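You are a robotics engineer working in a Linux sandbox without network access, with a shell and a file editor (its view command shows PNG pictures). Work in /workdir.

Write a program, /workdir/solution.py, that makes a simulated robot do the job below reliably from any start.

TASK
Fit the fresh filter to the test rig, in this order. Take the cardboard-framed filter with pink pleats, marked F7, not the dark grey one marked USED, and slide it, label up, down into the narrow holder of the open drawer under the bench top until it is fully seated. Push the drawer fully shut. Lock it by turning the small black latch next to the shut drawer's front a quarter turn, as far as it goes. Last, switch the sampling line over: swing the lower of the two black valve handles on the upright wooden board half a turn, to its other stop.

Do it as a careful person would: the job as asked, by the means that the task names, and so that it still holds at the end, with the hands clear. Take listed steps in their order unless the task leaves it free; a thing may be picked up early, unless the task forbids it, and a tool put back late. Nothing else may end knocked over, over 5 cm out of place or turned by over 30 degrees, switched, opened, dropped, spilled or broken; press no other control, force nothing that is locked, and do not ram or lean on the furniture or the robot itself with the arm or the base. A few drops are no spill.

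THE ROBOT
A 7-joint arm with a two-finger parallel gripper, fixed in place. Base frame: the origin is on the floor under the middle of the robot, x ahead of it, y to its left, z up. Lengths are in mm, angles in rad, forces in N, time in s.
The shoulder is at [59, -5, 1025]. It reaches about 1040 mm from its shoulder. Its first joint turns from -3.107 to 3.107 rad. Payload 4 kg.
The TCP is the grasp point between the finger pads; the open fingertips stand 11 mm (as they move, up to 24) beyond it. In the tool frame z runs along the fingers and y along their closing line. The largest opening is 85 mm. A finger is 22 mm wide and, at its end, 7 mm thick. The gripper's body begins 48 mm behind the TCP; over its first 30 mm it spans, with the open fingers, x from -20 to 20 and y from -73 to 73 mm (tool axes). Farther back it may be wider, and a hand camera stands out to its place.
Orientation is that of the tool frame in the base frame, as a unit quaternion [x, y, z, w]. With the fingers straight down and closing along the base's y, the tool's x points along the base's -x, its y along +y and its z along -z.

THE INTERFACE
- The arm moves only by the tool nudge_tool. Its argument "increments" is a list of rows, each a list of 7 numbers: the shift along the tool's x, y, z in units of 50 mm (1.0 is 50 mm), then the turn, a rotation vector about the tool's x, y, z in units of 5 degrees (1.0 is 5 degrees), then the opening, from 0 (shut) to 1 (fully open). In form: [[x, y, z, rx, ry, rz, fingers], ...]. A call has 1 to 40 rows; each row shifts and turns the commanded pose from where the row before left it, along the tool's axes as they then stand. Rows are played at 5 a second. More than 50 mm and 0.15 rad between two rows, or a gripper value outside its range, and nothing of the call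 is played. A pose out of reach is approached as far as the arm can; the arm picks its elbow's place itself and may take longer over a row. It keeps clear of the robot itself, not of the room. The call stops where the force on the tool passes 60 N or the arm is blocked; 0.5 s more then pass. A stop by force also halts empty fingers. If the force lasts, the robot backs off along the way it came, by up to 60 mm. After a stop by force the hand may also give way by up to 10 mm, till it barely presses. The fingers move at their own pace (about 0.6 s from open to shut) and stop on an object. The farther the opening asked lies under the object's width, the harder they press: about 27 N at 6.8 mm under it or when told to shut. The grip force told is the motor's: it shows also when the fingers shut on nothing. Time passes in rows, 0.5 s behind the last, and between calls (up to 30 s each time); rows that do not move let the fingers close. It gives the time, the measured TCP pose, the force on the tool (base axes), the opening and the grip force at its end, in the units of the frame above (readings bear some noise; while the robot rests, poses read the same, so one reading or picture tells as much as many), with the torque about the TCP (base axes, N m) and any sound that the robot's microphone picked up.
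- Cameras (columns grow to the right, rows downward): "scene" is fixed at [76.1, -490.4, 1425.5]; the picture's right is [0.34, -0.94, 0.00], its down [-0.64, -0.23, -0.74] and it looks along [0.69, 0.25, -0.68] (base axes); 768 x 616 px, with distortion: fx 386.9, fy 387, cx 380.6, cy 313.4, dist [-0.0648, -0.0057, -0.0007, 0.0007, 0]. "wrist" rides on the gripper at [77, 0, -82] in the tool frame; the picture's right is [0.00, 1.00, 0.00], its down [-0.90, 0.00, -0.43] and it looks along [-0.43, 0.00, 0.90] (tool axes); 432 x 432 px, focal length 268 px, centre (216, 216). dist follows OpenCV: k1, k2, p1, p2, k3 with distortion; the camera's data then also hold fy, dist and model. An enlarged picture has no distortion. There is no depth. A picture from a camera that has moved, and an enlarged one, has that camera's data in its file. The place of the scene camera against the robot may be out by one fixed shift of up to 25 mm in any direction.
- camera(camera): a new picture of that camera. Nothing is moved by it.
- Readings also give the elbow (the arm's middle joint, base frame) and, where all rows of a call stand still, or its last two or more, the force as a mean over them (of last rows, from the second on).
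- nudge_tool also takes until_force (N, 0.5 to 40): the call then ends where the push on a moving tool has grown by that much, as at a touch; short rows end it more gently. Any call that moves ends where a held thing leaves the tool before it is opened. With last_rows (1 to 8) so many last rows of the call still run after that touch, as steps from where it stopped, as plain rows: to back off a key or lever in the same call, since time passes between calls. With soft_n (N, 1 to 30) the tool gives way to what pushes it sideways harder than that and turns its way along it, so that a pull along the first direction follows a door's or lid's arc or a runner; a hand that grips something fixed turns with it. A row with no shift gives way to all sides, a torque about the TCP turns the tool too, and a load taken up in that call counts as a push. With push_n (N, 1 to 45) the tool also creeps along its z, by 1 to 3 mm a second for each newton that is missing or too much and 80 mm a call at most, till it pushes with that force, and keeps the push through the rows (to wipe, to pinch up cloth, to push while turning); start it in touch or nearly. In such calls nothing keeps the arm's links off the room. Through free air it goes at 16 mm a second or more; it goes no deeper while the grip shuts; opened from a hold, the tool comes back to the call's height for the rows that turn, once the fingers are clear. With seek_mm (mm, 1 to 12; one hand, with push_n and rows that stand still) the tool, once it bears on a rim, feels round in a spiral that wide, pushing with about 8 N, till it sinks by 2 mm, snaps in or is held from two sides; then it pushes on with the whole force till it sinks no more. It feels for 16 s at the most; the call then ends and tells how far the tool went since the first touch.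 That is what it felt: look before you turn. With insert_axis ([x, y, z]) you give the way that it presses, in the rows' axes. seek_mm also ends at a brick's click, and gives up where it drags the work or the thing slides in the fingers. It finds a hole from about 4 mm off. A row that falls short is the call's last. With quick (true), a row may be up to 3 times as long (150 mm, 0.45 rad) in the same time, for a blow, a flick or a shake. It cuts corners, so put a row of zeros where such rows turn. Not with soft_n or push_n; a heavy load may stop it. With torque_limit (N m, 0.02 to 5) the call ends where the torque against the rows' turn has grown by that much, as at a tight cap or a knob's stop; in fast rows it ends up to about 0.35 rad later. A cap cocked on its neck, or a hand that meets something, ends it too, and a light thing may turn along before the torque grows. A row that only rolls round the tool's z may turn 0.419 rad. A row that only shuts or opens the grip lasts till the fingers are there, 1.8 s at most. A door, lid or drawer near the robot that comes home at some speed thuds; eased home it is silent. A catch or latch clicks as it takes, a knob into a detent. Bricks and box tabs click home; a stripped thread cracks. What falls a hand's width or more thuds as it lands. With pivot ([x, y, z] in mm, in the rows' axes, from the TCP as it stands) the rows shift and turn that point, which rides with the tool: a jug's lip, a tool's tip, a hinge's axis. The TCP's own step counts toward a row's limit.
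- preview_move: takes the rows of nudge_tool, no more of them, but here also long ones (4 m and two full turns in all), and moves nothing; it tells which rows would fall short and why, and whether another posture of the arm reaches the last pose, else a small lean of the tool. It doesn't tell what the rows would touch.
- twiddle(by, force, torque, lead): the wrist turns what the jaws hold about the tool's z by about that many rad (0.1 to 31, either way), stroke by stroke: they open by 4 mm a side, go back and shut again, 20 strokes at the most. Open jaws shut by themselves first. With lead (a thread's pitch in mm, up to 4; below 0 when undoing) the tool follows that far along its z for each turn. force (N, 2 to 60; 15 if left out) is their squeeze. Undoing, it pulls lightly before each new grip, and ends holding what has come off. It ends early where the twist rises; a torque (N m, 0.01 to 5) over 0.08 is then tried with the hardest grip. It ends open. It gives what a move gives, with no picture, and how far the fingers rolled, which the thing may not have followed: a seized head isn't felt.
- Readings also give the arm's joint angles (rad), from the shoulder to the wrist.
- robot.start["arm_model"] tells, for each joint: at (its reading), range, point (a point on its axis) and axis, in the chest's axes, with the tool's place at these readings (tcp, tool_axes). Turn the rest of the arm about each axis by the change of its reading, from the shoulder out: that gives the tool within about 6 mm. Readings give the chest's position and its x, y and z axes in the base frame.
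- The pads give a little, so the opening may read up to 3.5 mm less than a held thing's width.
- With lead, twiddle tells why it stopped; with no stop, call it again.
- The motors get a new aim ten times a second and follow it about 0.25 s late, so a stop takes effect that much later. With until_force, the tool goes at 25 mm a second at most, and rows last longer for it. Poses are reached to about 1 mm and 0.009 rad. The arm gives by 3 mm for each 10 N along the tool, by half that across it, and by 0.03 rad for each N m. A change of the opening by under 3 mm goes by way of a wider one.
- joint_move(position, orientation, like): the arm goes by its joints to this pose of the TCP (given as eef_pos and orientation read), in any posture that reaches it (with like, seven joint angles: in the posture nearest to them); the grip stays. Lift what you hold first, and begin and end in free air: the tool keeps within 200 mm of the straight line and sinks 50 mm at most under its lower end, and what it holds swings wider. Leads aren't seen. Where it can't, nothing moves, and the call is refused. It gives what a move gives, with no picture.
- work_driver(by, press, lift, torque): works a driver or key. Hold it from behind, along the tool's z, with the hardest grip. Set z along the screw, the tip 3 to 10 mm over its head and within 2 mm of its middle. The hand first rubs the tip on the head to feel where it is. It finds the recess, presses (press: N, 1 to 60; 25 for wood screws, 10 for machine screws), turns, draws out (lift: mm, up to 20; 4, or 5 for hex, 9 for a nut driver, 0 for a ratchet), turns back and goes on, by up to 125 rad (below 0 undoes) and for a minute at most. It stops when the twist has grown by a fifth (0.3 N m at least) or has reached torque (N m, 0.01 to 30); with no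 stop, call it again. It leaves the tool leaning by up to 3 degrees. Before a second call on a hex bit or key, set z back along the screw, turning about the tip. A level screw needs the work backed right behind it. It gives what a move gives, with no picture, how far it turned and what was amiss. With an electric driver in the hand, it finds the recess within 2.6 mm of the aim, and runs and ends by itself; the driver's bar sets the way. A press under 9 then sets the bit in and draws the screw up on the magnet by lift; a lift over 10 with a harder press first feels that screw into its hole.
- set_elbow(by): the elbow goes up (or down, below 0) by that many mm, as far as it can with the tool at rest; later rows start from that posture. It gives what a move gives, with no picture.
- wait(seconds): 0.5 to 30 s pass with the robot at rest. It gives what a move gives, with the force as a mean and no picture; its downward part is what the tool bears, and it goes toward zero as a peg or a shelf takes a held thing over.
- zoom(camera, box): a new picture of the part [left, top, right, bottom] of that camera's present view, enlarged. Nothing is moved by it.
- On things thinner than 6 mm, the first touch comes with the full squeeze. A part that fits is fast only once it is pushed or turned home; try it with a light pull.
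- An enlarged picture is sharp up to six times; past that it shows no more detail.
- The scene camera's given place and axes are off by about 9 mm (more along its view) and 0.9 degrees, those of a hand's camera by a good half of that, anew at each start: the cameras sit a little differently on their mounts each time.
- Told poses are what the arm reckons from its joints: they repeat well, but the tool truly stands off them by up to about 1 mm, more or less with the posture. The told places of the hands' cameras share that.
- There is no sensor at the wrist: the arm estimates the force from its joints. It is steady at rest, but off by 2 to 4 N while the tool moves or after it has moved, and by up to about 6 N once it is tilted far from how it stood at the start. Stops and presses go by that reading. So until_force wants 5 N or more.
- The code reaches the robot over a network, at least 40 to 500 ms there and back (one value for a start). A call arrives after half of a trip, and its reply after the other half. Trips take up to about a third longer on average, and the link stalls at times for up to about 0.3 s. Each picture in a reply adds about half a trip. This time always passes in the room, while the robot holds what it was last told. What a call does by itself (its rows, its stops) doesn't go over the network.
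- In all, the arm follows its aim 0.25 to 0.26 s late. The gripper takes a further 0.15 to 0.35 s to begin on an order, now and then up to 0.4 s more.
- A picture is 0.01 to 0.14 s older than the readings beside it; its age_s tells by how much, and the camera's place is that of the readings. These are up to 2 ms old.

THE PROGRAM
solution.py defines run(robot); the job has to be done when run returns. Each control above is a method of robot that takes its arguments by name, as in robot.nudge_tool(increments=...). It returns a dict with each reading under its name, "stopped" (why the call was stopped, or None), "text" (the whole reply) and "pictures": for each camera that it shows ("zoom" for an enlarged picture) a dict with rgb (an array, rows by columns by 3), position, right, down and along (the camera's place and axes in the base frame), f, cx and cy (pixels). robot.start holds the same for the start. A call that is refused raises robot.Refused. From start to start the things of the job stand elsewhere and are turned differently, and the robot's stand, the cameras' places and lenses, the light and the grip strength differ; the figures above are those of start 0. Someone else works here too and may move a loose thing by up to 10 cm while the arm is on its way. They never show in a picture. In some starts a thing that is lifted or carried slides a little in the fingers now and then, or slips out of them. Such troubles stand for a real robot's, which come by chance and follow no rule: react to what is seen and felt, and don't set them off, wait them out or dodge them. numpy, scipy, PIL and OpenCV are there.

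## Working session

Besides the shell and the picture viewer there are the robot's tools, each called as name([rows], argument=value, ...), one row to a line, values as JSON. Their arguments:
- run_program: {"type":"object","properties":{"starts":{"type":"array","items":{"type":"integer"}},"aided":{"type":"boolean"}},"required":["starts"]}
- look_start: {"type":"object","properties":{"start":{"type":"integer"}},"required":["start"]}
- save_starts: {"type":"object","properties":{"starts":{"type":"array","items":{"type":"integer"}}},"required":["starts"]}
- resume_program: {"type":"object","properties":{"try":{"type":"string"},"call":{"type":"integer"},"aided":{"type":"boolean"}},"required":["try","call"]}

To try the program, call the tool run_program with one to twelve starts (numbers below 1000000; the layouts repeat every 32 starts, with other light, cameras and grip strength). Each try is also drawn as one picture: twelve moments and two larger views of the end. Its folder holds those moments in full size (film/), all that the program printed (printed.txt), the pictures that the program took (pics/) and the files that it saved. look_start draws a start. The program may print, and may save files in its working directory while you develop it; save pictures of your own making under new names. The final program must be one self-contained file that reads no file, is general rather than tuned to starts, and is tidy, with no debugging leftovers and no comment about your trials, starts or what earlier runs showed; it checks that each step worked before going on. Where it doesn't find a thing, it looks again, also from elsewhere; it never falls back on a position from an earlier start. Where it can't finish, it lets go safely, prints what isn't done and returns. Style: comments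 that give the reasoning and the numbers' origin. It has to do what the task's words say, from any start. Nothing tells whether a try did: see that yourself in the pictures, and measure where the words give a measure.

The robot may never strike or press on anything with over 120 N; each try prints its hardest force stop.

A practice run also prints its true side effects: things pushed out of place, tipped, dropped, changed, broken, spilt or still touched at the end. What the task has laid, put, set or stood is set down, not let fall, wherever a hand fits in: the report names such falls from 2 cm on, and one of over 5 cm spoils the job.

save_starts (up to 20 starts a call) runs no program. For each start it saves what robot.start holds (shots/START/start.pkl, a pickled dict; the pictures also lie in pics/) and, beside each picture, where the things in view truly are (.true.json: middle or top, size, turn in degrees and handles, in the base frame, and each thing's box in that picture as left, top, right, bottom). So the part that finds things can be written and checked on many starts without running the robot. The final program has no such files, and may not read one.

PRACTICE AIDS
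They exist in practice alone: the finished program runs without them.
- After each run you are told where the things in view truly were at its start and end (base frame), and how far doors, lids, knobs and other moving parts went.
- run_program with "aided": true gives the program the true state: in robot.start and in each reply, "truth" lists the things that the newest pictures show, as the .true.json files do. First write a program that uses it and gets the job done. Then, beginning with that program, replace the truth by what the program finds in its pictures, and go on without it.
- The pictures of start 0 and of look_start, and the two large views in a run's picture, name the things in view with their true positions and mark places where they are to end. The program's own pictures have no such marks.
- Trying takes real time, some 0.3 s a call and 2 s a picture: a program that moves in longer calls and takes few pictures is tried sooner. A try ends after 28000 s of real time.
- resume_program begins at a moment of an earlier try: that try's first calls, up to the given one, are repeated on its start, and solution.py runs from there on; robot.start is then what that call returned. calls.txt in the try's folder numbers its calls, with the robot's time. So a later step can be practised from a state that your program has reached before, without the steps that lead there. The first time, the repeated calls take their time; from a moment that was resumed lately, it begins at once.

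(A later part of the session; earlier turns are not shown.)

View /workdir/pics/m.png

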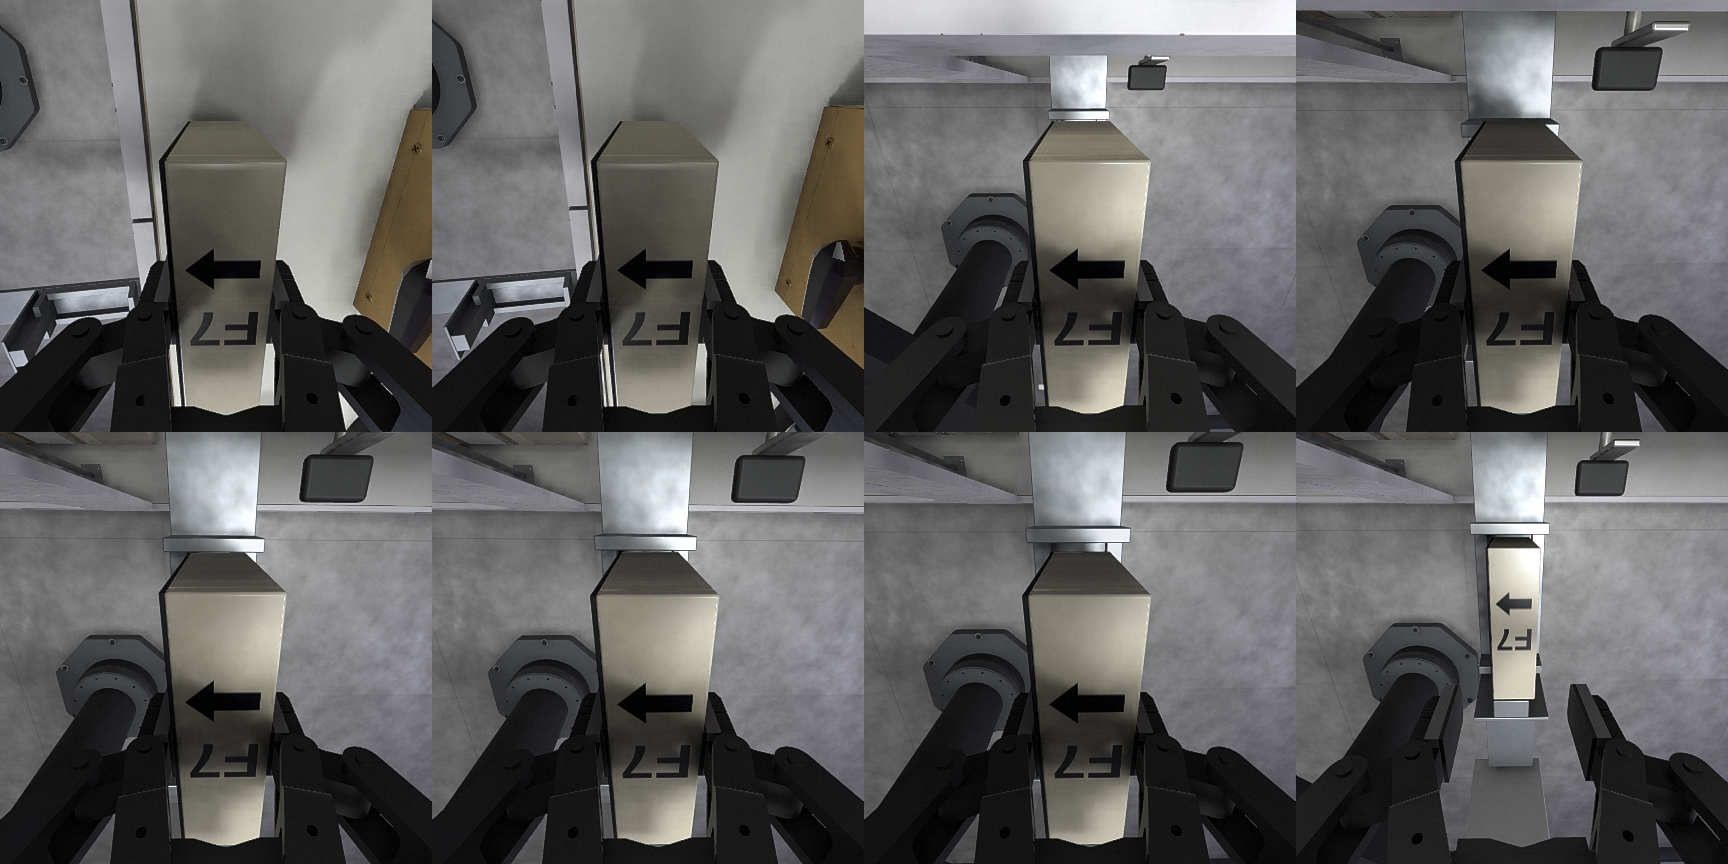

